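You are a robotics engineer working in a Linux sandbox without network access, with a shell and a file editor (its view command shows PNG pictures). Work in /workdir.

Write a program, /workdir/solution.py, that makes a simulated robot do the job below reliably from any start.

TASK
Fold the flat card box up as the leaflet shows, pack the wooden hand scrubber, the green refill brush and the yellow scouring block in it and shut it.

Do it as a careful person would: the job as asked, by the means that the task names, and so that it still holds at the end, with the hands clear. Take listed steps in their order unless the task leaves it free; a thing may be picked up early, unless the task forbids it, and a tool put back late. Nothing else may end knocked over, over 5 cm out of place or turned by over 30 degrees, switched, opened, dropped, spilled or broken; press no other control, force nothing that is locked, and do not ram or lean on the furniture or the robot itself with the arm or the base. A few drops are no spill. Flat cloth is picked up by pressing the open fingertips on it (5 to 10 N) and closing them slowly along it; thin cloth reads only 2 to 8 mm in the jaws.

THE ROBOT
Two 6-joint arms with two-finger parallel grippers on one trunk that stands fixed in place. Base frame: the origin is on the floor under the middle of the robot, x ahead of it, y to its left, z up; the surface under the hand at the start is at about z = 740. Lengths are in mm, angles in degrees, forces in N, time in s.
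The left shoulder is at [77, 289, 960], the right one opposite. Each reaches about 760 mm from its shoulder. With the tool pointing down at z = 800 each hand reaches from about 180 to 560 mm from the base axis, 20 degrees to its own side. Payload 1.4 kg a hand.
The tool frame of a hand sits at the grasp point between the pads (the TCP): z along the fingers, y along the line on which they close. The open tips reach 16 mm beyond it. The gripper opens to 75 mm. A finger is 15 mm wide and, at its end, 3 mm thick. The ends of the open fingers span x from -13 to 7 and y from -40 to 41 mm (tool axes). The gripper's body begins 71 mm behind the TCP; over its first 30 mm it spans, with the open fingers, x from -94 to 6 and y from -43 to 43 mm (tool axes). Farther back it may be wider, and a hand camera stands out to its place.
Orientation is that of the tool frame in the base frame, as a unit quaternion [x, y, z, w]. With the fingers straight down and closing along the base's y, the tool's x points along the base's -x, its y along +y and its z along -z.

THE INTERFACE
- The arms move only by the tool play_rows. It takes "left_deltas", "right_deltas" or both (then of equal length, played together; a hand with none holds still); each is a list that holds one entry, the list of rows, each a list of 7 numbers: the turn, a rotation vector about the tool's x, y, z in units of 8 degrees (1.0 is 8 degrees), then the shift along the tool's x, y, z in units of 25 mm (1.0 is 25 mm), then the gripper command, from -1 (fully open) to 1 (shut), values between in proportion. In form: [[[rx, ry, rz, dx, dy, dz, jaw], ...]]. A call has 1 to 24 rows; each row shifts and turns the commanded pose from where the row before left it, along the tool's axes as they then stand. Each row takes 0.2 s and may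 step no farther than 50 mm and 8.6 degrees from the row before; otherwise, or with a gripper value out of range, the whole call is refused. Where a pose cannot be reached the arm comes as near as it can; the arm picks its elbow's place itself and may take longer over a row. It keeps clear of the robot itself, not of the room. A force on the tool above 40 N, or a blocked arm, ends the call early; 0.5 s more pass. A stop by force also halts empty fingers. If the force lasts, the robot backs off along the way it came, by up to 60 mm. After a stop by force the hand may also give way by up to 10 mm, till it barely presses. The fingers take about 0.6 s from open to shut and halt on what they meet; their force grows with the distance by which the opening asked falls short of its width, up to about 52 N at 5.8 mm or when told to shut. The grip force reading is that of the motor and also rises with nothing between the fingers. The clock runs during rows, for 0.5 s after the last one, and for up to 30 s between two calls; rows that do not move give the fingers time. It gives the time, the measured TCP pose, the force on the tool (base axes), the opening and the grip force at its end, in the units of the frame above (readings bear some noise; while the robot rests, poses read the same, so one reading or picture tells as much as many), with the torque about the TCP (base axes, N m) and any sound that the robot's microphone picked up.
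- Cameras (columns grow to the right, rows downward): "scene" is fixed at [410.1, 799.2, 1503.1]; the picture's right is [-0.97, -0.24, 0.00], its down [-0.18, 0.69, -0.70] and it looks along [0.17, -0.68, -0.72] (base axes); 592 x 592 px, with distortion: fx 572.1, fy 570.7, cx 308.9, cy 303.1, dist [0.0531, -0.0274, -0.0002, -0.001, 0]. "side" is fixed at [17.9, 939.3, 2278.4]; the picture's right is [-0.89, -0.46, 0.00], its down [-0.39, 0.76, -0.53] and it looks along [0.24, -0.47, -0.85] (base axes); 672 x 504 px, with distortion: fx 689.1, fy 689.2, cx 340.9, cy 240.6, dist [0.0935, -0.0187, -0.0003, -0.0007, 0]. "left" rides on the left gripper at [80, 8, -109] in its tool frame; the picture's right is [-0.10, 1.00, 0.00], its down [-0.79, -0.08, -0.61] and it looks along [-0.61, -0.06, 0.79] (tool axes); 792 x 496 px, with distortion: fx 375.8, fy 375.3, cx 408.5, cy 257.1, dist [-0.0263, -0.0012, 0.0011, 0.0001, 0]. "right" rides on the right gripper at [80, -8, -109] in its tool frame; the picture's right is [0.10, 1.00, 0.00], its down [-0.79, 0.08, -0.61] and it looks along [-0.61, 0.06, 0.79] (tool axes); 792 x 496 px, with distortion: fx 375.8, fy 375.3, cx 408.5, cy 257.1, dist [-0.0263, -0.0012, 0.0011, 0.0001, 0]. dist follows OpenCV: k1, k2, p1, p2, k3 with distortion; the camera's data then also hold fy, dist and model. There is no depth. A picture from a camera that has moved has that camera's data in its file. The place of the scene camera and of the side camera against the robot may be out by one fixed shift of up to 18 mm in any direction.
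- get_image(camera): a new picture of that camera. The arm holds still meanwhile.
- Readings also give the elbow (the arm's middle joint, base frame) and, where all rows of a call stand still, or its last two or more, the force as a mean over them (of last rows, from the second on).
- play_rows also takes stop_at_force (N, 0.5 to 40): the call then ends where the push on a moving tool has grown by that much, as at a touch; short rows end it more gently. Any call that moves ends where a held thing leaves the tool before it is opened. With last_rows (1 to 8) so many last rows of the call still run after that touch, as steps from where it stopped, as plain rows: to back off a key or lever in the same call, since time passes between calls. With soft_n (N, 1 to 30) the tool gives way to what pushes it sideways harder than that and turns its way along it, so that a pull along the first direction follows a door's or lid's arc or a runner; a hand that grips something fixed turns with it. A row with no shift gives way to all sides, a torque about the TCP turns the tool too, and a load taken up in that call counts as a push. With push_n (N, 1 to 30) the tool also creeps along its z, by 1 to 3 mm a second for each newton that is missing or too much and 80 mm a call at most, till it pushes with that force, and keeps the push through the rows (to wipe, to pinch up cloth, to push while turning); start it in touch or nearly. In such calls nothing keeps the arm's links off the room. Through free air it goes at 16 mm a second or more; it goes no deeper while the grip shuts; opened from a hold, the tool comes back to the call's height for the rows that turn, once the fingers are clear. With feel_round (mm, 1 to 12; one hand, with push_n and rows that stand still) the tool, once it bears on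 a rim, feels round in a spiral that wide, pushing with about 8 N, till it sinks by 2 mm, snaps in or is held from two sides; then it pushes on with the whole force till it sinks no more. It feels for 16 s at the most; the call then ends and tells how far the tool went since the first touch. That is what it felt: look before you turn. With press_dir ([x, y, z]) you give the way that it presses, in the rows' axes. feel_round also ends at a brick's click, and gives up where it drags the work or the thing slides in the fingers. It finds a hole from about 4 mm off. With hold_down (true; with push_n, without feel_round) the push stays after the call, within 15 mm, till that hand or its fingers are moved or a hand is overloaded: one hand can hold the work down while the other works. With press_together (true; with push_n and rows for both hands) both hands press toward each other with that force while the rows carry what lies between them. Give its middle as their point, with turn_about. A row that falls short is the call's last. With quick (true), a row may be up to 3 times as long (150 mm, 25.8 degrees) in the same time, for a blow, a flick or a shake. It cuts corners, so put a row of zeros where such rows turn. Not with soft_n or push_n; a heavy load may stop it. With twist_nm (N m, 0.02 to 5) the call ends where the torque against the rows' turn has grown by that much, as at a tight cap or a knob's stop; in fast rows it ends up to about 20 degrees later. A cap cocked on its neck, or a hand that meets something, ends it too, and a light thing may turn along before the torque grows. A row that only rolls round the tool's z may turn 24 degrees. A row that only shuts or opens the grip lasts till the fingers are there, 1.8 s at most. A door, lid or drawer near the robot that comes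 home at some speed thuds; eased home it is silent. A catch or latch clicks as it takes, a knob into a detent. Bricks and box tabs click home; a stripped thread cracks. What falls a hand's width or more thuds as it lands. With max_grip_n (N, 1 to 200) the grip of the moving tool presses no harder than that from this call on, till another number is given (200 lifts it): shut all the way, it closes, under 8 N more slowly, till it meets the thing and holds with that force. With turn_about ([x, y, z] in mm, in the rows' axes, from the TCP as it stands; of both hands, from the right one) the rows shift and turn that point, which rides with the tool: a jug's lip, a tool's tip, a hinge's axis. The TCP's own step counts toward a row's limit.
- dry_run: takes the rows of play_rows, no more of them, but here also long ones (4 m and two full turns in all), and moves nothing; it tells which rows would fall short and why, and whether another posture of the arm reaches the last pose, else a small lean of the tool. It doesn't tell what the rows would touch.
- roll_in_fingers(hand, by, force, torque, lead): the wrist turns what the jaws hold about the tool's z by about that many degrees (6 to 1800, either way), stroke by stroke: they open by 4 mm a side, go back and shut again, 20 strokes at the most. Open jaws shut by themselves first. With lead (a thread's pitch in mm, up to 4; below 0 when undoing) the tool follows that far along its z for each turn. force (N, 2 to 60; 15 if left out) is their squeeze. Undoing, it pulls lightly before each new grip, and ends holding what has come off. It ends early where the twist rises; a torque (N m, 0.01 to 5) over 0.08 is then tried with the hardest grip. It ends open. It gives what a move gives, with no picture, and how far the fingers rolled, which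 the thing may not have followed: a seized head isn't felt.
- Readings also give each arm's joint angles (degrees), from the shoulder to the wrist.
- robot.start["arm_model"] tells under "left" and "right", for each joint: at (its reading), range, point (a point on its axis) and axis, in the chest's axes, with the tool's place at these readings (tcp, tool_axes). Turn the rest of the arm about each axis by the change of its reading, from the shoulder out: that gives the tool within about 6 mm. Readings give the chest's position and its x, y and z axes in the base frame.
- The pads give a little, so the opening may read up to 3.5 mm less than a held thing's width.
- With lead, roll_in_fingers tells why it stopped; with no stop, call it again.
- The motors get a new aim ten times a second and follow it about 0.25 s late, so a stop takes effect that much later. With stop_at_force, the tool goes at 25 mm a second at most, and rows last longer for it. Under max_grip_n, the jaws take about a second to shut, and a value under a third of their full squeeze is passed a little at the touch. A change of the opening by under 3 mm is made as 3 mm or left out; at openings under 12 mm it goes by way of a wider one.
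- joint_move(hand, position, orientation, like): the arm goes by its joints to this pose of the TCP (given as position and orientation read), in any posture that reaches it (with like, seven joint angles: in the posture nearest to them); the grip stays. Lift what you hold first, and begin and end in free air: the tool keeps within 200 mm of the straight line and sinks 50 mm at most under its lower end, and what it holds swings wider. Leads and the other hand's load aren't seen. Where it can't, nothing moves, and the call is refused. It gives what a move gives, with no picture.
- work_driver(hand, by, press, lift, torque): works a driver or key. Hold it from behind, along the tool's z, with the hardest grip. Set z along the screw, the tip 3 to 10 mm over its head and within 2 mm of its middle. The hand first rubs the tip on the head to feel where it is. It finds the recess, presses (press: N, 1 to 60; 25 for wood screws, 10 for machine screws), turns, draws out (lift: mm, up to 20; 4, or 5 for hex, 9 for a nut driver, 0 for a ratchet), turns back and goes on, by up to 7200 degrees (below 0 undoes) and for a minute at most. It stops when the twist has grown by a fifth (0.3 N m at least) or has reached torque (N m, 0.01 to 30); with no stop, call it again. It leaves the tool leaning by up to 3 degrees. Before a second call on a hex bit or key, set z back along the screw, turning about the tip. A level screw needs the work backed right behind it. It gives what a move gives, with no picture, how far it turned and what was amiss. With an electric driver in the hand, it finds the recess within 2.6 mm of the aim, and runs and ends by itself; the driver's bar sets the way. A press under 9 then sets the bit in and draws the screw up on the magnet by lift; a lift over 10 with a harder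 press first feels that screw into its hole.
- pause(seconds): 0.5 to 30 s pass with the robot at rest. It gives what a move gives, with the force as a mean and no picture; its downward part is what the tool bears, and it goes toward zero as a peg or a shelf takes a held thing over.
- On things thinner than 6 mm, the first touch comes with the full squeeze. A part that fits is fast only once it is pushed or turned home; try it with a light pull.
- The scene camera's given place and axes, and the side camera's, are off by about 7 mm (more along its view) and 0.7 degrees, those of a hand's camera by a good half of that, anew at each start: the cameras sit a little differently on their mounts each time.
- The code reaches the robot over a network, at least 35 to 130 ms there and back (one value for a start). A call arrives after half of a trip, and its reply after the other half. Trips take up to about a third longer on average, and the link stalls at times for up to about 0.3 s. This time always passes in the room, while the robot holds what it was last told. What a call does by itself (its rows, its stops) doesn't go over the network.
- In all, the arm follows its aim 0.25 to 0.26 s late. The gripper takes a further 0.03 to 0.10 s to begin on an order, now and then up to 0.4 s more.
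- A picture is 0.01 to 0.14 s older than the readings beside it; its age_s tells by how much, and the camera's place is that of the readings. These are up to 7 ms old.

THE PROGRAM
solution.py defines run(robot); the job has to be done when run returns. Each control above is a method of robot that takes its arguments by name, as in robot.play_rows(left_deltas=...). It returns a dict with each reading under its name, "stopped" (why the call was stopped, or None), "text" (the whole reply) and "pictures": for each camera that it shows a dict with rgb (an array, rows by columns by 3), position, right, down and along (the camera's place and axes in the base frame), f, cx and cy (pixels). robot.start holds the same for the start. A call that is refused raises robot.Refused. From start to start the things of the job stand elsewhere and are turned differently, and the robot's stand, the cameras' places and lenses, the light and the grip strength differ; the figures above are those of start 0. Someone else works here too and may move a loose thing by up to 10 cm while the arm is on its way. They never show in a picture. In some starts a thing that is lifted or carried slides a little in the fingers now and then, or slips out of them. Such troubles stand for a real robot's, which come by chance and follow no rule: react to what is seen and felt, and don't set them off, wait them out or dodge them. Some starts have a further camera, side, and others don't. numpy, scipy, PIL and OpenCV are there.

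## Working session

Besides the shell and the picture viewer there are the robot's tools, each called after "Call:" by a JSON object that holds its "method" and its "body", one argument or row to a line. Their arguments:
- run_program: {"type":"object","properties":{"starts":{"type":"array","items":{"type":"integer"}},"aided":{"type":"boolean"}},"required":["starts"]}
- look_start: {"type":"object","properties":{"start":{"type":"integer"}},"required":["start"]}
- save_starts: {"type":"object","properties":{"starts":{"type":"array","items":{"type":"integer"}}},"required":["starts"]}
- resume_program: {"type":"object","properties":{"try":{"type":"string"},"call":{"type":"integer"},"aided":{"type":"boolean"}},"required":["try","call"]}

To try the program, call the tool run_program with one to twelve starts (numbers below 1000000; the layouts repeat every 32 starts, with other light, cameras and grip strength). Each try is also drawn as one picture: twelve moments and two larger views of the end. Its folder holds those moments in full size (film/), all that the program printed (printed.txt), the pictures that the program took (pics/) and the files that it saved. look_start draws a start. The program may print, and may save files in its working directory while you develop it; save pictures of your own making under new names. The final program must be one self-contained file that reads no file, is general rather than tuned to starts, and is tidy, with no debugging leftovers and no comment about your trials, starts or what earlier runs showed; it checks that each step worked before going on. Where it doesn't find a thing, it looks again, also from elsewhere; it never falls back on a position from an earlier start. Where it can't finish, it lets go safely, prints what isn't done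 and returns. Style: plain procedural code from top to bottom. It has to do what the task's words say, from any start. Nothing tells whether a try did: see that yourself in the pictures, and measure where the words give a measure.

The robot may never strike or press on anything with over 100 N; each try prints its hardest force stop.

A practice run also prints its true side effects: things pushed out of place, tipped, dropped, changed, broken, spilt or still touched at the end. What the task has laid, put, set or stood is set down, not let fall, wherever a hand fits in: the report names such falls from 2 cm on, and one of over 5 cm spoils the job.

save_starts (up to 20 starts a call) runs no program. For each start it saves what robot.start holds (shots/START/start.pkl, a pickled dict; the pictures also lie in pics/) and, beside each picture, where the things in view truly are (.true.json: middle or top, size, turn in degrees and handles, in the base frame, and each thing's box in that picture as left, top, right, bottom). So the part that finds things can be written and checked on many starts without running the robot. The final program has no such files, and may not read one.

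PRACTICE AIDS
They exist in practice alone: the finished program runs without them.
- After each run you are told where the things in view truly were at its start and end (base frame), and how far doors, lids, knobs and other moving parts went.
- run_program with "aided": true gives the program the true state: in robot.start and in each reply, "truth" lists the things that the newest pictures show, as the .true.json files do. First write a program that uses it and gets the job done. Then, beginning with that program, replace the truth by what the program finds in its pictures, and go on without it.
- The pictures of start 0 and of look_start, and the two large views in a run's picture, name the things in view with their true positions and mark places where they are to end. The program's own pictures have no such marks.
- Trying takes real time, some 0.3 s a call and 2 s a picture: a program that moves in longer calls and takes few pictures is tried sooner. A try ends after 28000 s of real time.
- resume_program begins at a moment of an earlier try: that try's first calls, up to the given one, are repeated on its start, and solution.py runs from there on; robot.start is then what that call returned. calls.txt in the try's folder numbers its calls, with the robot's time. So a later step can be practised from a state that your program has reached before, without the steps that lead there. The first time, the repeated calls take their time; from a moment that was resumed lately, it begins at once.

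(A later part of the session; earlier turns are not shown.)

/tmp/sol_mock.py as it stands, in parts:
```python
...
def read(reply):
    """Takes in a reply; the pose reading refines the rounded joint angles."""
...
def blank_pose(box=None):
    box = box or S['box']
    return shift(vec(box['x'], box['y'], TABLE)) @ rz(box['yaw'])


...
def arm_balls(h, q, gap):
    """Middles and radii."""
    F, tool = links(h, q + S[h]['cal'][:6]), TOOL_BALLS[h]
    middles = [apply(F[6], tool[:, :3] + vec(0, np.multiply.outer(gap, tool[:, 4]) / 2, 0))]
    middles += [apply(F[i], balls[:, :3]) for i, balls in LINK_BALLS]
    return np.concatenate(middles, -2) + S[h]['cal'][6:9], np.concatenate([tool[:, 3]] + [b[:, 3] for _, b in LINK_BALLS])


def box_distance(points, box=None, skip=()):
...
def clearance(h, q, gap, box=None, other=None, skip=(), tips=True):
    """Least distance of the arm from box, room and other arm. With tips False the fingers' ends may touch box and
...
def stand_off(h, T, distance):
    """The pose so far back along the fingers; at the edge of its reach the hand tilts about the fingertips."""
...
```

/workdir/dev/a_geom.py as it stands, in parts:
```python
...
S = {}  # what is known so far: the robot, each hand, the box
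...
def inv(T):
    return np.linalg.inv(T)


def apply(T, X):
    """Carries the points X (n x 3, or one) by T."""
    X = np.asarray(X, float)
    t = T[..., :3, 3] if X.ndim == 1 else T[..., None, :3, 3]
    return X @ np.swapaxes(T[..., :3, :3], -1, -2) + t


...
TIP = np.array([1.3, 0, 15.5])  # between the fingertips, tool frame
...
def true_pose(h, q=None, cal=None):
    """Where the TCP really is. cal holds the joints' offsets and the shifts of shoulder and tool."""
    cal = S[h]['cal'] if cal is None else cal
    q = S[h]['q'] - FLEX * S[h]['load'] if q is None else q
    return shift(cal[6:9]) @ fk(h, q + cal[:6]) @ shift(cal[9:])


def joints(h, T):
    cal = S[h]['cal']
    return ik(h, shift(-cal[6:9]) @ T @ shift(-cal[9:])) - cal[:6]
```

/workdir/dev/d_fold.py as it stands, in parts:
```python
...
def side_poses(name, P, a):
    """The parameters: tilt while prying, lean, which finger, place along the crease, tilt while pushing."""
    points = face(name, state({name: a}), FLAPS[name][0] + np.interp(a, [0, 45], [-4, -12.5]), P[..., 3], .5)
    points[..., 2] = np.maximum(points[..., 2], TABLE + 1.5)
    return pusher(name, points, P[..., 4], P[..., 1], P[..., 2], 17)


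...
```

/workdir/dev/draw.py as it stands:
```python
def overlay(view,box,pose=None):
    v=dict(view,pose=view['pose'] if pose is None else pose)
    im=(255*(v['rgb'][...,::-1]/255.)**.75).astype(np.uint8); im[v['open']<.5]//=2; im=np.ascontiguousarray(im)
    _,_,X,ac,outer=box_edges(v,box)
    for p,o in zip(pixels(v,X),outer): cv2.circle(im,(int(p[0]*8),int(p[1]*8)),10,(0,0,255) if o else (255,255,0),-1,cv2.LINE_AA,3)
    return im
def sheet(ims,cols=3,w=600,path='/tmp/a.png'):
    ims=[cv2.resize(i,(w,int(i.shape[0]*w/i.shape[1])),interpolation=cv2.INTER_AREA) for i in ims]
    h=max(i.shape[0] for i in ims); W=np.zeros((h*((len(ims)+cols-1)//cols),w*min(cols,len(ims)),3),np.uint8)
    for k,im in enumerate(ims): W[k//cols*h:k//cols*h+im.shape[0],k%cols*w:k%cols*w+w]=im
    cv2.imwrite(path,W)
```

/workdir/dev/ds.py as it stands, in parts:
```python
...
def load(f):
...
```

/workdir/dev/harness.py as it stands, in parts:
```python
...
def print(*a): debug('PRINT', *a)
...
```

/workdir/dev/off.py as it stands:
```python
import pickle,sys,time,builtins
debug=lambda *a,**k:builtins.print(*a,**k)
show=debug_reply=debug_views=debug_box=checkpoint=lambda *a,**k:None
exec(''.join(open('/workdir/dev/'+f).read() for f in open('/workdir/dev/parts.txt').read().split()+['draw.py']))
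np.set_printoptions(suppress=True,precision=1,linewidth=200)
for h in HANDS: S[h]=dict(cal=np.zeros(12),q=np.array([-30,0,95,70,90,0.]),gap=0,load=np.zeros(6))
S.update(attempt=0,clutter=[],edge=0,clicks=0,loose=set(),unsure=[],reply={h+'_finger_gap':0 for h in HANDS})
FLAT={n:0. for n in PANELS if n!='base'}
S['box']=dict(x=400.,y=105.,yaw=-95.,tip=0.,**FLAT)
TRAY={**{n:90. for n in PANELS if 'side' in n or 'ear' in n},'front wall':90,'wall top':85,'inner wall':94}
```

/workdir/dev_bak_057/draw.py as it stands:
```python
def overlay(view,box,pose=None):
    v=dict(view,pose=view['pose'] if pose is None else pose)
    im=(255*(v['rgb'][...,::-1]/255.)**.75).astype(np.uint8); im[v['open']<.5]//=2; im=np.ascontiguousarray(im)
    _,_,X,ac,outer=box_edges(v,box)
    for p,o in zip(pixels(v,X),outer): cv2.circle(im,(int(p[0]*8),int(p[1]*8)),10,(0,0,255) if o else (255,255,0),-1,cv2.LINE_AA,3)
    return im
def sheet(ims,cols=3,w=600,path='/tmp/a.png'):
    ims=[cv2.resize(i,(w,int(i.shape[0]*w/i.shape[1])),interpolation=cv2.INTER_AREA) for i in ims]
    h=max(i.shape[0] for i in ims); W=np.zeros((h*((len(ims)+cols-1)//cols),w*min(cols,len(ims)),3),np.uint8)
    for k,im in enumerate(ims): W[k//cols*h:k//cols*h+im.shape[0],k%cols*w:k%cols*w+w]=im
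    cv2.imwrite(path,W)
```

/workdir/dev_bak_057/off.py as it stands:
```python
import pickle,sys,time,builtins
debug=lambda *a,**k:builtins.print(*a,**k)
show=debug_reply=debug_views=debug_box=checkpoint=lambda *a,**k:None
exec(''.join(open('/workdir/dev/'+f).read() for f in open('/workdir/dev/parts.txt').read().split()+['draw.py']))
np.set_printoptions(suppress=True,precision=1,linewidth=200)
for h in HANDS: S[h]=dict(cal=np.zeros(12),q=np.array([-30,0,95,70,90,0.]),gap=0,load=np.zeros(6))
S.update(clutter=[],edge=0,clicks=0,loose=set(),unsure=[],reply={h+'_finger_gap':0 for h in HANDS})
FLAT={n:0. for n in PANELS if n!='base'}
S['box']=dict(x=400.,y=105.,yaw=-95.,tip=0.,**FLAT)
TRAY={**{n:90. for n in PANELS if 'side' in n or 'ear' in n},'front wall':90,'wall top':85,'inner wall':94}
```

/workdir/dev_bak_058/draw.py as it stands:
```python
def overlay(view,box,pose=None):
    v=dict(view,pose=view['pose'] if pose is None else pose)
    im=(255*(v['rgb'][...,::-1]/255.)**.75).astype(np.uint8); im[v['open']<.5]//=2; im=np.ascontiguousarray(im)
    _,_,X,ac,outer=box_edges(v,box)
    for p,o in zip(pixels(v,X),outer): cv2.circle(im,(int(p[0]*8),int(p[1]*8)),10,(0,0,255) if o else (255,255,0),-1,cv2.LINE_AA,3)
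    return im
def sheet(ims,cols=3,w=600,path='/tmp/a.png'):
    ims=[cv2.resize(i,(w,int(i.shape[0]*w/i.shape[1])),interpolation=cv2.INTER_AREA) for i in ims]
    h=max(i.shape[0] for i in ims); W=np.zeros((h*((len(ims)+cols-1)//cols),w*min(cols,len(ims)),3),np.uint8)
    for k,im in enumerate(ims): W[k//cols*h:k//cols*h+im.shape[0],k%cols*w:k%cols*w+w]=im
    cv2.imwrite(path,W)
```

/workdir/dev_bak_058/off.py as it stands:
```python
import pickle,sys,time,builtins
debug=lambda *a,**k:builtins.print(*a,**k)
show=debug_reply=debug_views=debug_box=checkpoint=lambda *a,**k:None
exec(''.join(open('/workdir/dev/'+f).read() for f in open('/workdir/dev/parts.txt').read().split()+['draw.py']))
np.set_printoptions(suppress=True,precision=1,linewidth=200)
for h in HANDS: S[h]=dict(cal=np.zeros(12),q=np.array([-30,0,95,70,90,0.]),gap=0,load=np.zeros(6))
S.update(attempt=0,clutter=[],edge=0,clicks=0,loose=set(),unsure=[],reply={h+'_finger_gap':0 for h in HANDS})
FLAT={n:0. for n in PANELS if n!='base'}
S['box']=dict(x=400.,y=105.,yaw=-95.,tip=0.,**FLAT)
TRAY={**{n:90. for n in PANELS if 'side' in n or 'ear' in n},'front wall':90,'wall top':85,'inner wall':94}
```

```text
truly, parts that move: flat card box right side turns from 90 (shut) to 0 (open) degrees: 0 at the start, 0 to 153.3 on the way, 90.3 at the end; flat card box right back ear turns from 90 (shut) to 0 (open) degrees: 0 at the start, -52.3 to 160.9 on the way, 89.5 at the end; flat card box right front ear turns from 90 (shut) to 0 (open) degrees: -0 at the start, -52.3 to 163.3 on the way, 89.6 at the end; flat card box back wall turns from 90 (shut) to 0 (open) degrees: -0 at the start, -0.7 to 90.5 on the way, 87.8 at the end; flat card box right lid wing turns from 90 (shut) to 0 (open) degrees: 0 at the start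, 0 to 167.1 on the way, 90.4 at the end; flat card box front wall turns from 90 (shut) to 0 (open) degrees: -0 at the start, -0 to 90.6 on the way, 89.5 at the end; flat card box wall top turns from 90 (shut) to 0 (open) degrees: -0 at the start, -0 to 98.8 on the way, 81 at the end; flat card box lid turns from 90 (shut) to 0 (open) degrees: 0 at the start, -0.6 to 94.9 on the way, 94.9 at the end

start 10: the program ran to its end; ended at 1863 s after 1099 calls; force stops 1, the hardest at 40 N; side effects: none; picture: runs/061_start10/film.png
truly, at the start (base frame, mm): flat card box middle [428.0, 147.0, 741.0], turned -76.0 degrees; wooden hand scrubber middle [485.0, -145.0, 754.0], turned -85.0 degrees; flat card box inside top [429.0, 147.0, 743.0], turned -76.0 degrees; green refill brush middle [570.0, -147.0, 754.0], turned 91.0 degrees; yellow scouring block middle [655.0, -143.0, 754.0], turned -92.0 degrees; flat card box wall top middle [299.0, 114.0, 741.0], turned to -0.0 degrees (shut 90.0, open 0.0); flat card box front wall middle [328.0, 122.0, 741.0], turned to -0.0 degrees (shut 90.0, open 0.0); flat card box inner wall middle [270.0, 107.0, 741.0], turned to -0.0 degrees (shut 90.0, open 0.0); flat card box right front ear middle [358.0, 3.0, 741.0], turned to -0.0 degrees (shut 90.0, open 0.0); flat card box left front ear middle [298.0, 241.0, 741.0], turned to -0.0 degrees (shut 90.0, open 0.0); flat card box right side middle [458.0, 27.0, 741.0], turned to 0.0 degrees (shut 90.0, open 0.0); flat card box left side middle [398.0, 266.0, 741.0], turned to 0.0 degrees (shut 90.0, open 0.0); flat card box back wall middle [528.0, 172.0, 741.0], turned to -0.0 degrees (shut 90.0, open 0.0); flat card box right back ear middle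 [557.0, 52.0, 741.0], turned to 0.0 degrees (shut 90.0, open 0.0); flat card box left back ear middle [497.0, 291.0, 741.0], turned to 0.0 degrees (shut 90.0, open 0.0); flat card box lid middle [623.0, 196.0, 741.0], turned to 0.0 degrees (shut 90.0, open 0.0)
truly, at the end (base frame, mm): flat card box middle [383.0, 108.0, 741.0], turned -3.0 degrees; wooden hand scrubber middle [420.0, 83.0, 753.0], turned -3.0 degrees; flat card box inside top [383.0, 110.0, 743.0], turned -3.0 degrees; green refill brush middle [412.0, 138.0, 753.0], turned 105.0 degrees; yellow scouring block middle [341.0, 115.0, 753.0], turned -94.0 degrees; flat card box left back ear middle [321.0, 185.0, 768.0], turned to 89.5 degrees (shut 90.0, open 0.0); flat card box back wall middle [388.0, 186.0, 768.0], turned to 87.8 degrees (shut 90.0, open 0.0); flat card box right back ear middle [455.0, 177.0, 768.0], turned to 89.5 degrees (shut 90.0, open 0.0); flat card box lid middle [384.0, 115.0, 791.0], turned to 94.9 degrees (shut 90.0, open 0.0); flat card box left lid wing middle [292.0, 118.0, 771.0], turned to 90.0 degrees (shut 90.0, open 0.0); flat card box left side middle [287.0, 114.0, 768.0], turned to 90.3 degrees (shut 90.0, open 0.0); tea towel middle [591.0, 632.0, 760.0], its own corners [[704.0, 557.0, 769.0], [704.0, 706.0, 745.0], [490.0, 706.0, 745.0], [482.0, 561.0, 764.0]], 25% lying open; white towel tub middle [593.0, 630.0, 765.0], turned -90.0 degrees
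truly, parts that move: flat card box wall top turns from 90 (shut) to 0 (open) degrees: -0 at the start, -0 to 97.9 on the way, 80.3 at the end; flat card box front wall turns from 90 (shut) to 0 (open) degrees: -0 at the start, -0.1 to 90.5 on the way, 89.5 at the end; flat card box inner wall turns from 90 (shut) to 0 (open) degrees: -0 at the start, -0 to 109.2 on the way, 98.8 at the end; flat card box right front ear turns from 90 (shut) to 0 (open) degrees: -0 at the start, -29.1 to 155.2 on the way, 89.6 at the end; flat card box left front ear turns from 90 (shut) to 0 (open) degrees: -0 at the start, -51.5 to 155.8 on the way, 89.6 at the end; flat card box right side turns from 90 (shut) to 0 (open) degrees: 0 at the start, 0 to 147.2 on the way, 90.1 at the end; flat card box left side turns from 90 (shut) to 0 (open) degrees: 0 at the start, 0 to 153.1 on the way, 90.3 at the end; flat card box back wall turns from 90 (shut) to 0 (open) degrees: -0 at the start, -1.3 to 90.5 on the way, 87.8 at the end

start 16: the program ran to its end; ended at 2213 s after 1277 calls; force stops 1, the hardest at 40 N; side effects: order scrubber was dropped, not set down; wooden hand scrubber was let fall 5 cm into its place; picture: runs/061_start16/film.png
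truly, at the start (base frame, mm): flat card box middle [374.0, 175.0, 741.0], turned -29.0 degrees; wooden hand scrubber middle [548.0, -228.0, 754.0], turned 21.0 degrees; flat card box inside top [374.0, 176.0, 743.0], turned -29.0 degrees; green refill brush middle [527.0, -145.0, 754.0], turned -163.0 degrees; yellow scouring block middle [500.0, -65.0, 754.0], turned 14.0 degrees; flat card box front wall middle [324.0, 84.0, 741.0], turned to -0.0 degrees (shut 90.0, open 0.0); flat card box wall top middle [310.0, 58.0, 741.0], turned to -0.0 degrees (shut 90.0, open 0.0); flat card box inner wall middle [296.0, 32.0, 741.0], turned to 0.0 degrees (shut 90.0, open 0.0); flat card box left front ear middle [216.0, 144.0, 741.0], turned to -0.0 degrees (shut 90.0, open 0.0); flat card box right front ear middle [432.0, 26.0, 741.0], turned to -0.0 degrees (shut 90.0, open 0.0); flat card box left side middle [266.0, 234.0, 741.0], turned to -0.0 degrees (shut 90.0, open 0.0); flat card box right side middle [482.0, 116.0, 741.0], turned to 0.0 degrees (shut 90.0, open 0.0); grey order tray middle [524.0, -146.0, 746.0], turned 17.0 degrees; flat card box back wall middle [423.0, 265.0, 741.0], turned to -0.0 degrees (shut 90.0, open 0.0); flat card box left back ear middle [315.0, 324.0, 741.0], turned to 0.0 degrees (shut 90.0, open 0.0); flat card box right back ear middle [531.0, 206.0, 741.0], turned to 0.0 degrees (shut 90.0, open 0.0)
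truly, at the end (base frame, mm): flat card box middle [397.0, 107.0, 741.0], turned -8.0 degrees; wooden hand scrubber middle [448.0, 102.0, 753.0], turned 25.0 degrees; flat card box inside top [397.0, 109.0, 743.0], turned -8.0 degrees; green refill brush middle [426.0, 148.0, 753.0], turned -98.0 degrees; yellow scouring block middle [502.0, -65.0, 754.0], turned 15.0 degrees; flat card box lid flap middle [423.0, 298.0, 915.0], turned to 45.4 degrees (shut 90.0, open 0.0); flat card box left lid wing middle [325.0, 262.0, 848.0], turned to 89.1 degrees (shut 90.0, open 0.0); flat card box lid middle [418.0, 264.0, 834.0], turned to 17.8 degrees (shut 90.0, open 0.0); flat card box right lid wing middle [507.0, 236.0, 848.0], turned to 89.6 degrees (shut 90.0, open 0.0); flat card box left back ear middle [340.0, 191.0, 768.0], turned to 86.9 degrees (shut 90.0, open 0.0); flat card box back wall middle [410.0, 204.0, 758.0], turned to 38.6 degrees (shut 90.0, open 0.0); flat card box right back ear middle [473.0, 171.0, 768.0], turned to 88.6 degrees (shut 90.0, open 0.0); flat card box left side middle [301.0, 121.0, 768.0], turned to 90.2 degrees (shut 90.0, open 0.0)
truly, parts that move: flat card box front wall turns from 90 (shut) to 0 (open) degrees: -0 at the start, -0 to 90.5 on the way, 89.5 at the end; flat card box wall top turns from 90 (shut) to 0 (open) degrees: -0 at the start, -0 to 97.8 on the way, 80.6 at the end; flat card box inner wall turns from 90 (shut) to 0 (open) degrees: 0 at the start, -1.5 to 110.2 on the way, 98.5 at the end; flat card box left front ear turns from 90 (shut) to 0 (open) degrees: -0 at the start, -36.7 to 160.2 on the way, 89.6 at the end; flat card box right front ear turns from 90 (shut) to 0 (open) degrees: -0 at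 the start, -46.4 to 165.2 on the way, 89.6 at the end; flat card box left side turns from 90 (shut) to 0 (open) degrees: -0 at the start, -0 to 149.3 on the way, 90.2 at the end; flat card box right side turns from 90 (shut) to 0 (open) degrees: 0 at the start, 0 to 151.7 on the way, 90.1 at the end; flat card box back wall turns from 90 (shut) to 0 (open) degrees: -0 at the start, -0.9 to 90.5 on the way, 38.6 at the end

start 25: the program ran to its end; ended at 1316 s after 723 calls; force stops 0; side effects: order box front is still touched; picture: runs/061_start25/film.png
truly, at the start (base frame, mm): flat card box middle [540.0, 195.0, 741.0], turned 43.0 degrees; wooden hand scrubber middle [683.0, -269.0, 754.0], turned 97.0 degrees; flat card box inside top [539.0, 196.0, 743.0], turned 43.0 degrees; green refill brush middle [598.0, -271.0, 754.0], turned -87.0 degrees; yellow scouring block middle [513.0, -279.0, 754.0], turned 90.0 degrees; flat card box left back ear middle [380.0, 187.0, 741.0], turned to 0.0 degrees (shut 90.0, open 0.0); flat card box left lid wing middle [319.0, 269.0, 741.0], turned to 0.0 degrees (shut 90.0, open 0.0); flat card box left side middle [450.0, 111.0, 741.0], turned to 0.0 degrees (shut 90.0, open 0.0); flat card box back wall middle [470.0, 271.0, 741.0], turned to -0.0 degrees (shut 90.0, open 0.0); flat card box left front ear middle [519.0, 36.0, 741.0], turned to -0.0 degrees (shut 90.0, open 0.0); flat card box lid middle [404.0, 343.0, 741.0], turned to 0.0 degrees (shut 90.0, open 0.0); flat card box lid flap middle [341.0, 412.0, 741.0], turned to 0.0 degrees (shut 90.0, open 0.0); flat card box front wall middle [610.0, 119.0, 741.0], turned to -0.0 degrees (shut 90.0, open 0.0)
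truly, at the end (base frame, mm): flat card box middle [274.0, 119.0, 748.0], turned -121.0 degrees; wooden hand scrubber middle [683.0, -269.0, 754.0], turned 97.0 degrees; flat card box inside top [276.0, 118.0, 749.0], turned -121.0 degrees; green refill brush middle [598.0, -271.0, 754.0], turned -87.0 degrees; yellow scouring block middle [513.0, -279.0, 754.0], turned 90.0 degrees; flat card box left front ear middle [247.0, 213.0, 780.0], turned to 89.6 degrees (shut 90.0, open 0.0); flat card box left side middle [325.0, 201.0, 775.0], turned to 90.3 degrees (shut 90.0, open 0.0); flat card box wall top middle [215.0, 154.0, 808.0], turned to 80.9 degrees (shut 90.0, open 0.0); flat card box front wall middle [210.0, 157.0, 781.0], turned to 89.5 degrees (shut 90.0, open 0.0); flat card box inner wall middle [216.0, 153.0, 782.0], turned to 98.2 degrees (shut 90.0, open 0.0); flat card box left back ear middle [374.0, 138.0, 768.0], turned to 86.9 degrees (shut 90.0, open 0.0); flat card box left lid wing middle [481.0, 105.0, 812.0], turned to 87.3 degrees (shut 90.0, open 0.0); grey order tray middle [598.0, -274.0, 746.0], turned 93.0 degrees; flat card box right front ear middle [179.0, 97.0, 781.0], turned to 89.6 degrees (shut 90.0, open 0.0); flat card box right lid wing middle [383.0, -75.0, 794.0], turned to -0.3 degrees (shut 90.0, open 0.0); tea towel middle [641.0, 582.0, 760.0], its own corners [[754.0, 507.0, 769.0], [754.0, 656.0, 745.0], [540.0, 656.0, 745.0], [532.0, 511.0, 764.0]], 25% lying open
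truly, parts that move: flat card box left back ear turns from 90 (shut) to 0 (open) degrees: 0 at the start, -35.7 to 163.1 on the way, 86.9 at the end; flat card box left lid wing turns from 90 (shut) to 0 (open) degrees: 0 at the start, 0 to 165.5 on the way, 87.3 at the end; flat card box left side turns from 90 (shut) to 0 (open) degrees: 0 at the start, 0 to 148.9 on the way, 90.3 at the end; flat card box back wall turns from 90 (shut) to 0 (open) degrees: -0 at the start, -0.7 to 90.5 on the way, 30 at the end; flat card box left front ear turns from 90 (shut) to 0 (open) degrees: -0 at the start, -35.7 to 162.3 on the way, 89.6 at the end; flat card box lid turns from 90 (shut) to 0 (open) degrees: 0 at the start, -3.3 to 5.6 on the way, -2 at the end; flat card box lid flap turns from 90 (shut) to 0 (open) degrees: 0 at the start, 0 to 1.2 on the way, 1.1 at the end; flat card box front wall turns from 90 (shut) to 0 (open) degrees: -0 at the start, -0 to 90.5 on the way, 89.5 at the end

start 28: the program ran to its end; ended at 1701 s after 1002 calls; force stops 0; side effects: none; picture: runs/061_start28/film.png
truly, at the start (base frame, mm): flat card box middle [404.0, 239.0, 741.0], turned -119.0 degrees; wooden hand scrubber middle [504.0, -78.0, 754.0], turned 137.0 degrees; flat card box inside top [405.0, 239.0, 743.0], turned -119.0 degrees; green refill brush middle [440.0, -134.0, 754.0], turned -47.0 degrees; yellow scouring block middle [379.0, -193.0, 754.0], turned 130.0 degrees; flat card box right side middle [344.0, 132.0, 741.0], turned to 0.0 degrees (shut 90.0, open 0.0); flat card box right front ear middle [255.0, 181.0, 741.0], turned to -0.0 degrees (shut 90.0, open 0.0); flat card box front wall middle [313.0, 289.0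, 741.0], turned to -0.0 degrees (shut 90.0, open 0.0); flat card box wall top middle [287.0, 304.0, 741.0], turned to -0.0 degrees (shut 90.0, open 0.0); grey order tray middle [442.0, -136.0, 746.0], turned 133.0 degrees; flat card box inner wall middle [261.0, 318.0, 741.0], turned to -0.0 degrees (shut 90.0, open 0.0); flat card box right back ear middle [434.0, 82.0, 741.0], turned to 0.0 degrees (shut 90.0, open 0.0); flat card box back wall middle [494.0, 189.0, 741.0], turned to -0.0 degrees (shut 90.0, open 0.0); flat card box left side middle [463.0, 347.0, 741.0], turned to 0.0 degrees (shut 90.0, open 0.0); flat card box left front ear middle [373.0, 397.0, 741.0], turned to -0.0 degrees (shut 90.0, open 0.0); flat card box left back ear middle [553.0, 298.0, 741.0], turned to 0.0 degrees (shut 90.0, open 0.0)
truly, at the end (base frame, mm): flat card box middle [397.0, 109.0, 741.0], turned -9.0 degrees; wooden hand scrubber middle [433.0, 81.0, 753.0], turned 172.0 degrees; flat card box inside top [397.0, 111.0, 743.0], turned -9.0 degrees; green refill brush middle [431.0, 139.0, 753.0], turned 47.0 degrees; yellow scouring block middle [360.0, 121.0, 753.0], turned -100.0 degrees; flat card box left back ear middle [342.0, 192.0, 768.0], turned to 89.5 degrees (shut 90.0, open 0.0); flat card box back wall middle [409.0, 186.0, 768.0], turned to 87.8 degrees (shut 90.0, open 0.0); flat card box left lid wing middle [308.0, 127.0, 771.0], turned to 91.7 degrees (shut 90.0, open 0.0); flat card box right back ear middle [474.0, 172.0, 768.0], turned to 89.5 degrees (shut 90.0, open 0.0); flat card box left side middle [302.0, 123.0, 768.0], turned to 90.3 degrees (shut 90.0, open 0.0); flat card box lid middle [398.0, 116.0, 791.0], turned to 94.8 degrees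 (shut 90.0, open 0.0); grey order tray middle [444.0, -139.0, 746.0], turned 134.0 degrees
truly, parts that move: flat card box right side turns from 90 (shut) to 0 (open) degrees: 0 at the start, 0 to 151.6 on the way, 90.2 at the end; flat card box right front ear turns from 90 (shut) to 0 (open) degrees: -0 at the start, -45.5 to 158 on the way, 89.6 at the end; flat card box front wall turns from 90 (shut) to 0 (open) degrees: -0 at the start, -0 to 90.5 on the way, 89.5 at the end; flat card box wall top turns from 90 (shut) to 0 (open) degrees: -0 at the start, -0 to 98.6 on the way, 80.6 at the end; flat card box inner wall turns from 90 (shut) to 0 (open) degrees: -0 at the start, -1.6 to 103 on the way, 98.6 at the end; flat card box right back ear turns from 90 (shut) to 0 (open) degrees: 0 at the start, -45.5 to 161.5 on the way, 89.5 at the end; flat card box back wall turns from 90 (shut) to 0 (open) degrees: -0 at the start, -0.7 to 90.5 on the way, 87.8 at the end; flat card box left side turns from 90 (shut) to 0 (open) degrees: 0 at the start, 0 to 147.9 on the way, 90.3 at the end

start 6: the program ran to its end; ended at 1782 s after 1014 calls; force stops 0; side effects: none; picture: runs/061_start6/film.png
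truly, at the start (base frame, mm): flat card box middle [534.0, 69.0, 741.0], turned 44.0 degrees; wooden hand scrubber middle [576.0, -315.0, 754.0], turned 80.0 degrees; flat card box inside top [532.0, 70.0, 743.0], turned 44.0 degrees; green refill brush middle [495.0, -292.0, 754.0], turned -104.0 degrees; yellow scouring block middle [411.0, -275.0, 754.0], turned 73.0 degrees; flat card box left back ear middle [374.0, 56.0, 741.0], turned to 0.0 degrees (shut 90.0, open 0.0); flat card box left lid wing middle [310.0, 136.0, 741.0], turned to 0.0 degrees (shut 90.0, open 0.0); flat card box left side middle [446.0, -17.0, 741.0], turned to 0.0 degrees (shut 90.0, open 0.0); flat card box lid middle [393.0, 213.0, 741.0], turned to 0.0 degrees (shut 90.0, open 0.0); flat card box back wall middle [461.0, 143.0, 741.0], turned to -0.0 degrees (shut 90.0, open 0.0); flat card box lid flap middle [327.0, 279.0, 741.0], turned to 0.0 degrees (shut 90.0, open 0.0); flat card box left front ear middle [518.0, -90.0, 741.0], turned to -0.0 degrees (shut 90.0, open 0.0); flat card box right lid wing middle [471.0, 294.0, 741.0], turned to 0.0 degrees (shut 90.0, open 0.0); flat card box front wall middle [606.0, -5.0, 741.0], turned to -0.0 degrees (shut 90.0, open 0.0); flat card box right back ear middle [550.0, 228.0, 741.0], turned to 0.0 degrees (shut 90.0, open 0.0); grey order tray middle [494.0, -295.0, 746.0], turned 76.0 degrees
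truly, at the end (base frame, mm): flat card box middle [381.0, 106.0, 741.0], turned -5.0 degrees; wooden hand scrubber middle [418.0, 78.0, 753.0], turned 175.0 degrees; flat card box inside top [381.0, 107.0, 743.0], turned -5.0 degrees; green refill brush middle [419.0, 147.0, 753.0], turned -40.0 degrees; yellow scouring block middle [340.0, 114.0, 753.0], turned 84.0 degrees; flat card box left back ear middle [321.0, 185.0, 768.0], turned to 89.5 degrees (shut 90.0, open 0.0); grey order tray middle [494.0, -295.0, 746.0], turned 76.0 degrees; flat card box back wall middle [388.0, 183.0, 768.0], turned to 87.8 degrees (shut 90.0, open 0.0); tea towel middle [591.0, 532.0, 760.0], its own corners [[704.0, 457.0, 769.0], [704.0, 606.0, 745.0], [490.0, 606.0, 745.0], [482.0, 461.0, 764.0]], 25% lying open; white towel tub middle [593.0, 530.0, 765.0], turned -90.0 degrees; flat card box right back ear middle [454.0, 173.0, 768.0], turned to 89.5 degrees (shut 90.0, open 0.0); flat card box lid middle [381.0, 113.0, 791.0], turned to 94.9 degrees (shut 90.0, open 0.0); flat card box left lid wing middle [289.0, 119.0, 771.0], turned to 88.1 degrees (shut 90.0, open 0.0); flat card box left side middle [285.0, 115.0, 768.0], turned to 90.4 degrees (shut 90.0, open 0.0)
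truly, parts that move: flat card box left back ear turns from 90 (shut) to 0 (open) degrees: 0 at the start, -41.4 to 164.9 on the way, 89.5 at the end; flat card box left lid wing turns from 90 (shut) to 0 (open) degrees: 0 at the start, 0 to 154.9 on the way, 88.1 at the end; flat card box left side turns from 90 (shut) to 0 (open) degrees: 0 at the start, 0 to 150.1 on the way, 90.4 at the end; flat card box lid turns from 90 (shut) to 0 (open) degrees: 0 at the start, -0.4 to 94.9 on the way, 94.9 at the end; flat card box back wall turns from 90 (shut) to 0 (open) degrees: -0 at the start, -1 to 90.5 on the way, 87.8 at the end; flat card box lid flap turns from 90 (shut) to 0 (open) degrees: 0 at the start, -1 to 127.4 on the way, 84.9 at the end; flat card box left front ear turns from 90 (shut) to 0 (open) degrees: -0 at the start, -41.5 to 167.2 on the way, 89.6 at the end; flat card box right lid wing turns from 90 (shut) to 0 (open) degrees: 0 at the start, 0 to 159.7 on the way, 90.1 at the end

start 18: the program ran to its end; ended at 1604 s after 877 calls; force stops 0; side effects: none; picture: runs/061_start18/film.png
truly, at the start (base frame, mm): flat card box middle [332.0, 125.0, 741.0], turned 16.0 degrees; wooden hand scrubber middle [383.0, -206.0, 754.0], turned 84.0 degrees; flat card box inside top [331.0, 126.0, 743.0], turned 16.0 degrees; green refill brush middle [300.0, -188.0, 754.0], turned -100.0 degrees; yellow scouring block middle [215.0, -176.0, 754.0], turned 77.0 degrees; grey order tray middle [299.0, -191.0, 746.0], turned 80.0 degrees; flat card box front wall middle [361.0, 25.0, 741.0], turned to -0.0 degrees (shut 90.0, open 0.0); flat card box left side middle [214.0, 90.0, 741.0], turned to 0.0 degrees (shut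 90.0, open 0.0); flat card box back wall middle [303.0, 224.0, 741.0], turned to -0.0 degrees (shut 90.0, open 0.0); flat card box wall top middle [369.0, -3.0, 741.0], turned to -0.0 degrees (shut 90.0, open 0.0); flat card box left front ear middle [243.0, -8.0, 741.0], turned to -0.0 degrees (shut 90.0, open 0.0); flat card box right side middle [450.0, 159.0, 741.0], turned to 0.0 degrees (shut 90.0, open 0.0); flat card box left back ear middle [185.0, 189.0, 741.0], turned to 0.0 degrees (shut 90.0, open 0.0); flat card box inner wall middle [378.0, -31.0, 741.0], turned to 0.0 degrees (shut 90.0, open 0.0); flat card box right front ear middle [479.0, 61.0, 741.0], turned to -0.0 degrees (shut 90.0, open 0.0); flat card box right back ear middle [421.0, 258.0, 741.0], turned to 0.0 degrees (shut 90.0, open 0.0)
truly, at the end (base frame, mm): flat card box middle [614.0, 69.0, 838.0], turned -146.0 degrees; wooden hand scrubber middle [383.0, -206.0, 754.0], turned 84.0 degrees; flat card box inside top [612.0, 69.0, 838.0], turned -146.0 degrees; green refill brush middle [300.0, -188.0, 754.0], turned -100.0 degrees; yellow scouring block middle [215.0, -176.0, 754.0], turned 77.0 degrees; flat card box right lid wing middle [434.0, 136.0, 950.0], turned to 0.3 degrees (shut 90.0, open 0.0); flat card box lid flap middle [345.0, 144.0, 837.0], turned to 0.4 degrees (shut 90.0, open 0.0); tea towel middle [491.0, 632.0, 760.0], its own corners [[604.0, 557.0, 769.0], [604.0, 706.0, 745.0], [390.0, 706.0, 745.0], [382.0, 561.0, 764.0]], 25% lying open; grey order tray middle [299.0, -191.0, 746.0], turned 80.0 degrees; white towel tub middle [493.0, 630.0, 765.0], turned -90.0 degrees; flat card box lid middle [438.0, 136.0, 838.0], turned to -0.5 degrees (shut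 90.0, open 0.0); flat card box right back ear middle [544.0, 106.0, 905.0], turned to 86.8 degrees (shut 90.0, open 0.0); flat card box back wall middle [535.0, 127.0, 838.0], turned to 42.3 degrees (shut 90.0, open 0.0)
truly, parts that move: flat card box front wall turns from 90 (shut) to 0 (open) degrees: -0 at the start, -0 to 90.6 on the way, 89.6 at the end; flat card box left side turns from 90 (shut) to 0 (open) degrees: 0 at the start, 0 to 151 on the way, 90.3 at the end; flat card box back wall turns from 90 (shut) to 0 (open) degrees: -0 at the start, -0.7 to 87.3 on the way, 42.3 at the end; flat card box wall top turns from 90 (shut) to 0 (open) degrees: -0 at the start, -0 to 98.7 on the way, 80.4 at the end; flat card box left front ear turns from 90 (shut) to 0 (open) degrees: -0 at the start, -43.1 to 164.1 on the way, 89.6 at the end; flat card box right side turns from 90 (shut) to 0 (open) degrees: 0 at the start, 0 to 148.2 on the way, 90.1 at the end; flat card box left back ear turns from 90 (shut) to 0 (open) degrees: 0 at the start, -43 to 158.7 on the way, 86.9 at the end; flat card box inner wall turns from 90 (shut) to 0 (open) degrees: 0 at the start, -1.5 to 108.9 on the way, 98.7 at the end
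```

```bash
cd /workdir/dev; for s in 23 18; do echo "=== $s"; grep -n "CHECKPOINT 5" ../runs/061_start$s/log.txt; sed -n '/CHECKPOINT 5/,$p' ../runs/061_start$s/log.txt | cut -c1-230 | head -42; done
```

```text
=== 23
125:CHECKPOINT 5 891.0 real 1256 cpu 55 ['248768', '224160']
CHECKPOINT 5 891.0 real 1256 cpu 55 ['248768', '224160']
  in place right lid wing -6.36
  place [ 290  110 -100] -0.76
  route [381.1  82.8  -1.6] [ 290  110 -100] [ 0.5 -1.  -0.7] [73. 63. 54. 48. 44. 42. 42. 43. 47. 51. 50. 30.]
  carry left right side [ 30.    1.5 -26.3  -0.6] 4 -0.05
  #48 glance left 45/69 at 384 82 -1 err [-8.4 -1.2 -0.4  0.8]
 [0N 2.1] [0N 2.1] [0N 2.1] [1N 2.1] [1N 2.1] [1N 2.1] [2N 2.1] [2N 2.1]    led tip [96.9 33.4 71.3] F [-1. -3. -1.]
  #49 look 0.91 at 288 106 -100 err [-11.8   1.6  -0.5   0.3] LS=90 RS=90 LF=87(90) RF=87 LB=90 RB=91(88) FW=90 WT=84 IW=96 BW=34
== left lid wing 160 left [   8.4   -2.3    0.5 -210.2   37.3] -0.74
  #50 glance right 48/54 at 288 105 -100 err [-12.4   1.3  -0.5   0.3]
    holds tip [ 16.8 222.8   3.2] F [ 1.  4. 19.]
  #51 glance left 19/45 at 293 108 -100 err [-6.6  3.7 -0.3 -0. ]
    table tip [-142.1  212.7    1.2] F [ 0. -9.  5.]
    bears tip [-137.3  211.9    2.3] F [-12.   6.   0.]
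    pried err [-6.6  3.9 -0.4 -0.1] LF=90 RB=88 LW=17 tip [-155.8  202.8   26.5] F [ 1.  2. -2.]
    table tip [-142.4  207.3    2.9] F [-2.  3.  6.]
    bears tip [-122.7  207.1    4.5] F [-3. -2.  0.]
 [6 3.0N r31] [20 2.8N r30] [29 3.1N r28] [45 3.6N r29] [58 4.1N r29] [70 5.0N r28] [88 5.0N r29] [110 4.5N r30] [136 3.3N r31] [154 3.3N r32] [161 3.4N r32]    over err [-6.6  4.1 -0.6 -0.1] LF=90 RB=88 LW=160 tip [-62.6 208.7  1
  ODD thud None []
      ['<lambda>', 'work', 'look', 'travel', 'follow'] (array([ 0.8, 72.4, 29.9, 80.8, 53.4, -5.9]), [-0.3, -0.7, -1.6]) (array([16.7, 38.6, 85.7, 39.6, 32.3, 93.7]), [5.8, 0.0, -0.9])
  #54 look 0.16 at 388 60 -88 err [-252.9  -13.8 -169.9    6.4] LS=90 RS=90 LF=87 RF=87 LB=90(88) RB=91(88) FW=90 WT=84 IW=96 BW=29(41) LW=99(90)
  #55 look 0.40 at 416 36 -77 err [-224.2  -85.5 -167.4   26.3] LS=90 RS=90 LF=87 RF=87 LB=90(88) RB=91(88) FW=90 WT=84 IW=96 BW=44(41) LW=93(90)
  #56 look 0.19 at 434 102 -114 err [ -69.1  -28.9  -24.1 -185.6] LS=90 RS=90 LF=87 RF=87 LB=90(88) RB=91(88) FW=90 WT=84 IW=96 BW=37(41) LW=108(90)
PRINT the box is not to be seen as it should be
  #57 look 0.11 at 369 16 -74 err [-128.8 -113.7 -343.6 -175.5] LS=90 RS=90 LF=87 RF=87 LB=90(88) RB=91(88) FW=90 WT=84 IW=96 BW=34(41) LW=47(90)
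  #58 look 0.38 at 412 34 -77 err [-227.7  -87.  -167.6   21.4] LS=90 RS=90 LF=87 RF=87 LB=90(88) RB=91(88) FW=90 WT=84 IW=96 BW=39 LW=95(90)
  #59 look 0.23 at 439 111 -116 err [ -64.1  -19.7  -26.1 -184.7] LS=90 RS=90 LF=87 RF=87 LB=90(88) RB=91(88) FW=90 WT=84 IW=96 BW=38(41) LW=114(90)
PRINT the box is not to be seen as it should be. Not done: folding the wings in, laying the tray down, folding the flap in, packing, shutting the lid
=== 18
197:CHECKPOINT 5 1384.8 real 1987 cpu 109 ['241780', '217740']
CHECKPOINT 5 1384.8 real 1987 cpu 109 ['241780', '217740']
  in place left lid wing -3.08
  place [ 290  110 -100] -0.65
  route [391.6 127.5 -37.1] [ 290  110 -100] [ 0.5 -1.  -0.7] [60. 56. 63. 60. 55. 60. 65. 66. 65. 65. 48. 32.]
  carry left left side [30.   0.4 23.8  0.8] 4 -0.04
  #72 glance left 79/90 at 389 126 -37 err [ 6.4 -2.2  0.2  0.2]
 [0N 2.1] [0N 2.1] [1N 2.1] [1N 2.1]    led tip [-97.   34.5  72.2] F [-1.  4.  4.]
  #73 look 0.86 at 293 112 -99 err [7.3 1.  0.  0.7] LS=90 RS=90 LF=84(90) RF=91 LB=90(87) RB=86 FW=90 WT=84(80) IW=96(99) BW=38
== left lid wing 160 left [   8.4   -2.8    0.7 -208.    37.4] -0.71
  #74 glance right 52/58 at 294 112 -100 err [ 7.7  0.6 -0.2  0.7]
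    holds tip [ 17.6 217.6   5.4] F [ 5.  1. 26.]
  #75 glance left 34/48 at 288 108 -100 err [ 1.1 -3.  -0.   0.7]
    table tip [-142.4  209.     2.5] F [0. 6. 9.]
    bears tip [-139.8  208.3    2.7] F [-12.   1.   3.]
    pried err [ 1.2 -2.8 -0.1  0.7] LF=90 LB=87 WT=80 LW=16 tip [-156.3  205.6   33.9] F [ 0.  3. -1.]
    table tip [-143.8  209.7    5.3] F [-1.  0.  7.]
    bears tip [-123.9  208.5    6.7] F [-4.  7. -2.]
 [6 3.0N r32] [32 2.8N r36] [40 3.8N r35] [51 4.2N r34] [64 4.8N r33] [87 4.4N r32] [110 3.6N r33] [133 2.6N r32] [150 2.9N r32] [162 3.1N r33]    over err [ 1.2 -2.7 -0.3  0.7] LF=90 LB=87 WT=80 LW=159 tip [-62.  208.8  17.9] F [
  ODD thud None []
      ['<lambda>', 'work', 'look', 'travel', 'follow'] (array([ -0.1,  70.9,  33.7,  84.3,  52.4, -12.7]), [-8.8, -1.6, -0.3]) (array([18.9, 45.3, 69.6, 59.8, 35.3, 89.6]), [-0.4, 0.5, -3.3])
  #78 look 0.14 at 428 125 -132 err [-164.8  103.4 -195.9   16.8] LS=90 RS=90 LF=84 RF=91 LB=90(87) RB=86 FW=90 WT=84(80) IW=96(99) BW=36(42) LW=87
  #79 look 0.14 at 155 -14 -120 err [-427.4  -19.7 -179.2   20.5] LS=90 RS=90 LF=84 RF=91 LB=90(87) RB=86 FW=90 WT=84(80) IW=96 BW=38(42) LW=60(90)
  #80 look 0.13 at 431 114 -131 err [-162.1  -91.    39.3  -95.2] LS=90 RS=90 LF=84 RF=91 LB=90 RB=86 FW=90 WT=84(80) IW=96(99) BW=40(42) LW=94
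PRINT the box is not to be seen as it should be
  #81 look 0.11 at 442 117 -134 err [-151.4   96.  -197.8   10.2] LS=90 RS=90 LF=84 RF=91 LB=90(87) RB=86 FW=90 WT=84(80) IW=96(99) BW=29(42) LW=80
  #82 look 0.13 at 227 50 -147 err [-355.5   44.5 -206.3   21.3] LS=90 RS=90 LF=84 RF=91 LB=90(87) RB=86 FW=90 WT=84(80) IW=96 BW=39(42) LW=96(90)
  #83 look 0.18 at 430 131 -134 err [-162.6  -74.  -323.6  -98.1] LS=90 RS=90 LF=84 RF=91 LB=90 RB=86 FW=90 WT=84(80) IW=96(99) BW=37(42) LW=89
PRINT the box is not to be seen as it should be. Not done: folding the wings in, laying the tray down, folding the flap in, packing, shutting the lid
```

```bash
cd /workdir/dev; ls ../runs/061_start23 | tail -22 | tr '\n' ' '; cat vs.py; python3 vs.py 061_start23 53 54; sed -n '/CHECKPOINT 5/,$p' ../runs/061_start23/log.txt | grep over | cut -c200-400; head -3 ../runs/061_start23/calls.txt | cut -c1-300; awk '$0 ~ /./' ../runs/061_start23/calls.txt | sed -n 605,625p | cut -c1-200
```

```text
v028.pkl v029.pkl v030.pkl v031.pkl v032.pkl v033.pkl v034.pkl v035.pkl v036.pkl v045.pkl v046.pkl v047.pkl v048.pkl v049.pkl v050.pkl v051.pkl v054.pkl v055.pkl v056.pkl v057.pkl v058.pkl v059.pkl # vs.py RUN n n n ... : sheet of the pictures behind log marks (v###.pkl or s###*.png), with the tray's true place
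import sys,glob,pickle,cv2,numpy as np
exec(open('/workdir/dev/draw.py').read())
d=glob.glob('/workdir/runs/'+sys.argv[1])[0]; ims=[]
for n in map(int,sys.argv[2:]):
    for f in glob.glob(d+'/s%03d_*.png'%n): im=cv2.imread(f); cv2.putText(im,f.split('/')[-1],(5,25),0,.9,(0,255,255),2); ims.append(im)
    for f in glob.glob(d+'/v%03d.pkl'%n):
        D=pickle.load(open(f,'rb')); t=D['truth'].get('grey order tray'); print(n,t and (t['centre'],t['yaw']))
        for v in D['views']: im=cv2.imdecode(v['png'],1)[...,::-1].copy(); cv2.putText(im,'#%d %s'%(n,v['hand']),(5,25),0,.9,(0,255,255),2); ims.append(im)
ims=[(255*(i/255.)**.75).astype(np.uint8) for i in ims]
sheet(ims,min(len(ims),3) if len(ims)!=4 else 2,520)
54 None
B=88 LW=160 tip [-62.6 208.7  15.3] F [ -1. -10.   4.]
1 10.9 s play_rows
2 15.0 s play_rows
3 15.1 s get_image
605 1031.5 s play_rows
606 1033.5 s play_rows
607 1038.0 s play_rows
608 1042.6 s play_rows
609 1042.7 s get_image
610 1042.8 s get_image
611 1048.9 s play_rows
612 1054.4 s play_rows
613 1057.0 s play_rows
614 1057.0 s get_image
615 1057.2 s get_image
616 1064.8 s play_rows
617 1068.0 s play_rows
618 1073.5 s play_rows
619 1076.8 s play_rows
620 1076.9 s get_image
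621 1077.0 s get_image
622 1080.8 s play_rows
623 1082.0 s play_rows
624 1087.6 s play_rows
625 1090.2 s play_rows
```

View /tmp/a.png

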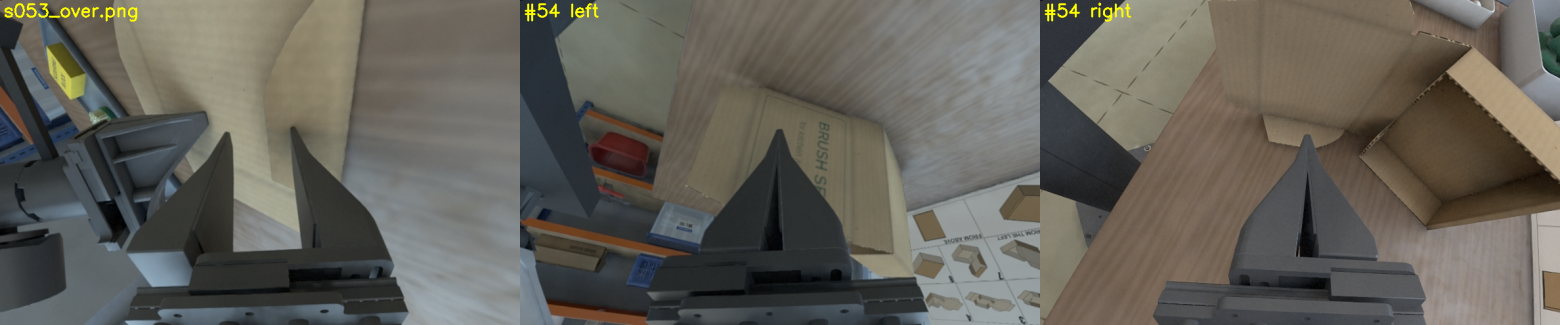

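```bash
cd /workdir/dev; cat ds.py; cat > x2.py <<'EOF'
exec(open('/workdir/dev/off.py').read())
D=pickle.load(open('/workdir/runs/061_start23/v054.pkl','rb'))
for v in D['views']: print(v['hand'],v['q'])
D1=pickle.load(open('/workdir/runs/061_start23/v051.pkl','rb'))
S.update(pickle.load(open('/workdir/runs/061_start23/ck_5.pkl','rb'))); S.update(D['S'])
print({k:round(float(v)) for k,v in S['box'].items()})
P=np.array([8.4,-2.3,.5,-210.2,37.3]); name='left lid wing'
T=side_poses(name,P,70.); T2=stand_off('left',T,50)
print(joints('left',T),joints('left',T2), apply(inv(blank_pose())@T2,[TIP+[0,30,0],TIP-[0,30,0]]))
start=joints('left',T2); goal=D['views'][0]['q']
for t in np.linspace(0,1,11):
    q=start+t*(goal-start); m,r=arm_balls('left',q,0); d=box_distance(m)-r
    print(t.round(1),q,apply(inv(blank_pose())@true_pose('left',q),TIP),d.min().round(),d.argmin(),clearance('left',q,60).round())
EOF
python3 x2.py
```

```text
exec(open('/workdir/dev/off.py').read())
import glob
SHORT = {'left side':'LS','right side':'RS','left front ear':'LF','right front ear':'RF','left back ear':'LB','right back ear':'RB','front wall':'FW','wall top':'WT','inner wall':'IW','back wall':'BW','lid':'LID','lid flap':'FL','left lid wing':'LW','right lid wing':'RW'}
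def load(f):
    d=pickle.load(open(f,'rb')); S.update(d['S']); S['clutter']=[]
    S['reply']={h+'_finger_gap':S[h]['gap'] for h in HANDS}
    V=[]
    for v in d['views']:
        v=dict(v,rgb=cv2.imdecode(v['png'],1)); V.append(make_view(v,v['pose']))
    now={n:d['truth']['flat card box '+n]['now'] for n in SHORT if 'flat card box '+n in d['truth']}
    return V,now,d
left [  2.   10.4 102.6  61.6  68.3 -48. ]
right [16.6 38.6 85.7 39.7 32.3 93.8]
{'tip': 34, 'front wall': 90, 'wall top': 84, 'inner wall': 96, 'back wall': 34, 'lid': 0, 'lid flap': 0, 'left side': 90, 'left front ear': 87, 'left back ear': 90, 'left lid wing': 96, 'right side': 90, 'right front ear': 87, 'right back ear': 91, 'right lid wing': 0, 'x': 293, 'y': 108, 'yaw': -100}
[ 4.  74.9 35.2 72.4 52.1 -2.9] [ 0.9 72.9 29.6 80.8 53.2 -5.9] [[-146.   208.2   63.7]
 [ -97.5  208.2   99.1]]
0.0 [ 0.9 72.9 29.6 80.8 53.2 -5.9] [-121.7  208.2   81.4] 50.0 5 45.0
0.1 [  1.   66.6  36.9  78.9  54.7 -10.1] [-126.4  201.    98.4] 66.0 5 52.0
0.2 [  1.1  60.4  44.2  77.   56.2 -14.3] [-130.9  191.2  114.5] 82.0 4 59.0
0.3 [  1.2  54.1  51.5  75.1  57.7 -18.5] [-135.   179.   129.4] 97.0 4 65.0
0.4 [  1.3  47.9  58.8  73.1  59.2 -22.7] [-138.9  164.6  142.8] 110.0 4 71.0
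0.5 [  1.4  41.7  66.1  71.2  60.8 -26.9] [-142.6  148.1  154.6] 120.0 5 76.0
0.6 [  1.5  35.4  73.4  69.3  62.3 -31.1] [-146.1  129.9  164.4] 120.0 5 81.0
0.7 [  1.6  29.2  80.7  67.4  63.8 -35.4] [-149.4  110.   172.1] 117.0 5 85.0
0.8 [  1.7  22.9  88.   65.5  65.3 -39.6] [-152.5   88.9  177.5] 111.0 5 88.0
0.9 [  1.9  16.7  95.3  63.5  66.8 -43.8] [-155.5   66.6  180.5] 105.0 5 88.0
1.0 [  2.   10.4 102.6  61.6  68.3 -48. ] [-158.4   43.7  180.9] 96.0 5 77.0
```

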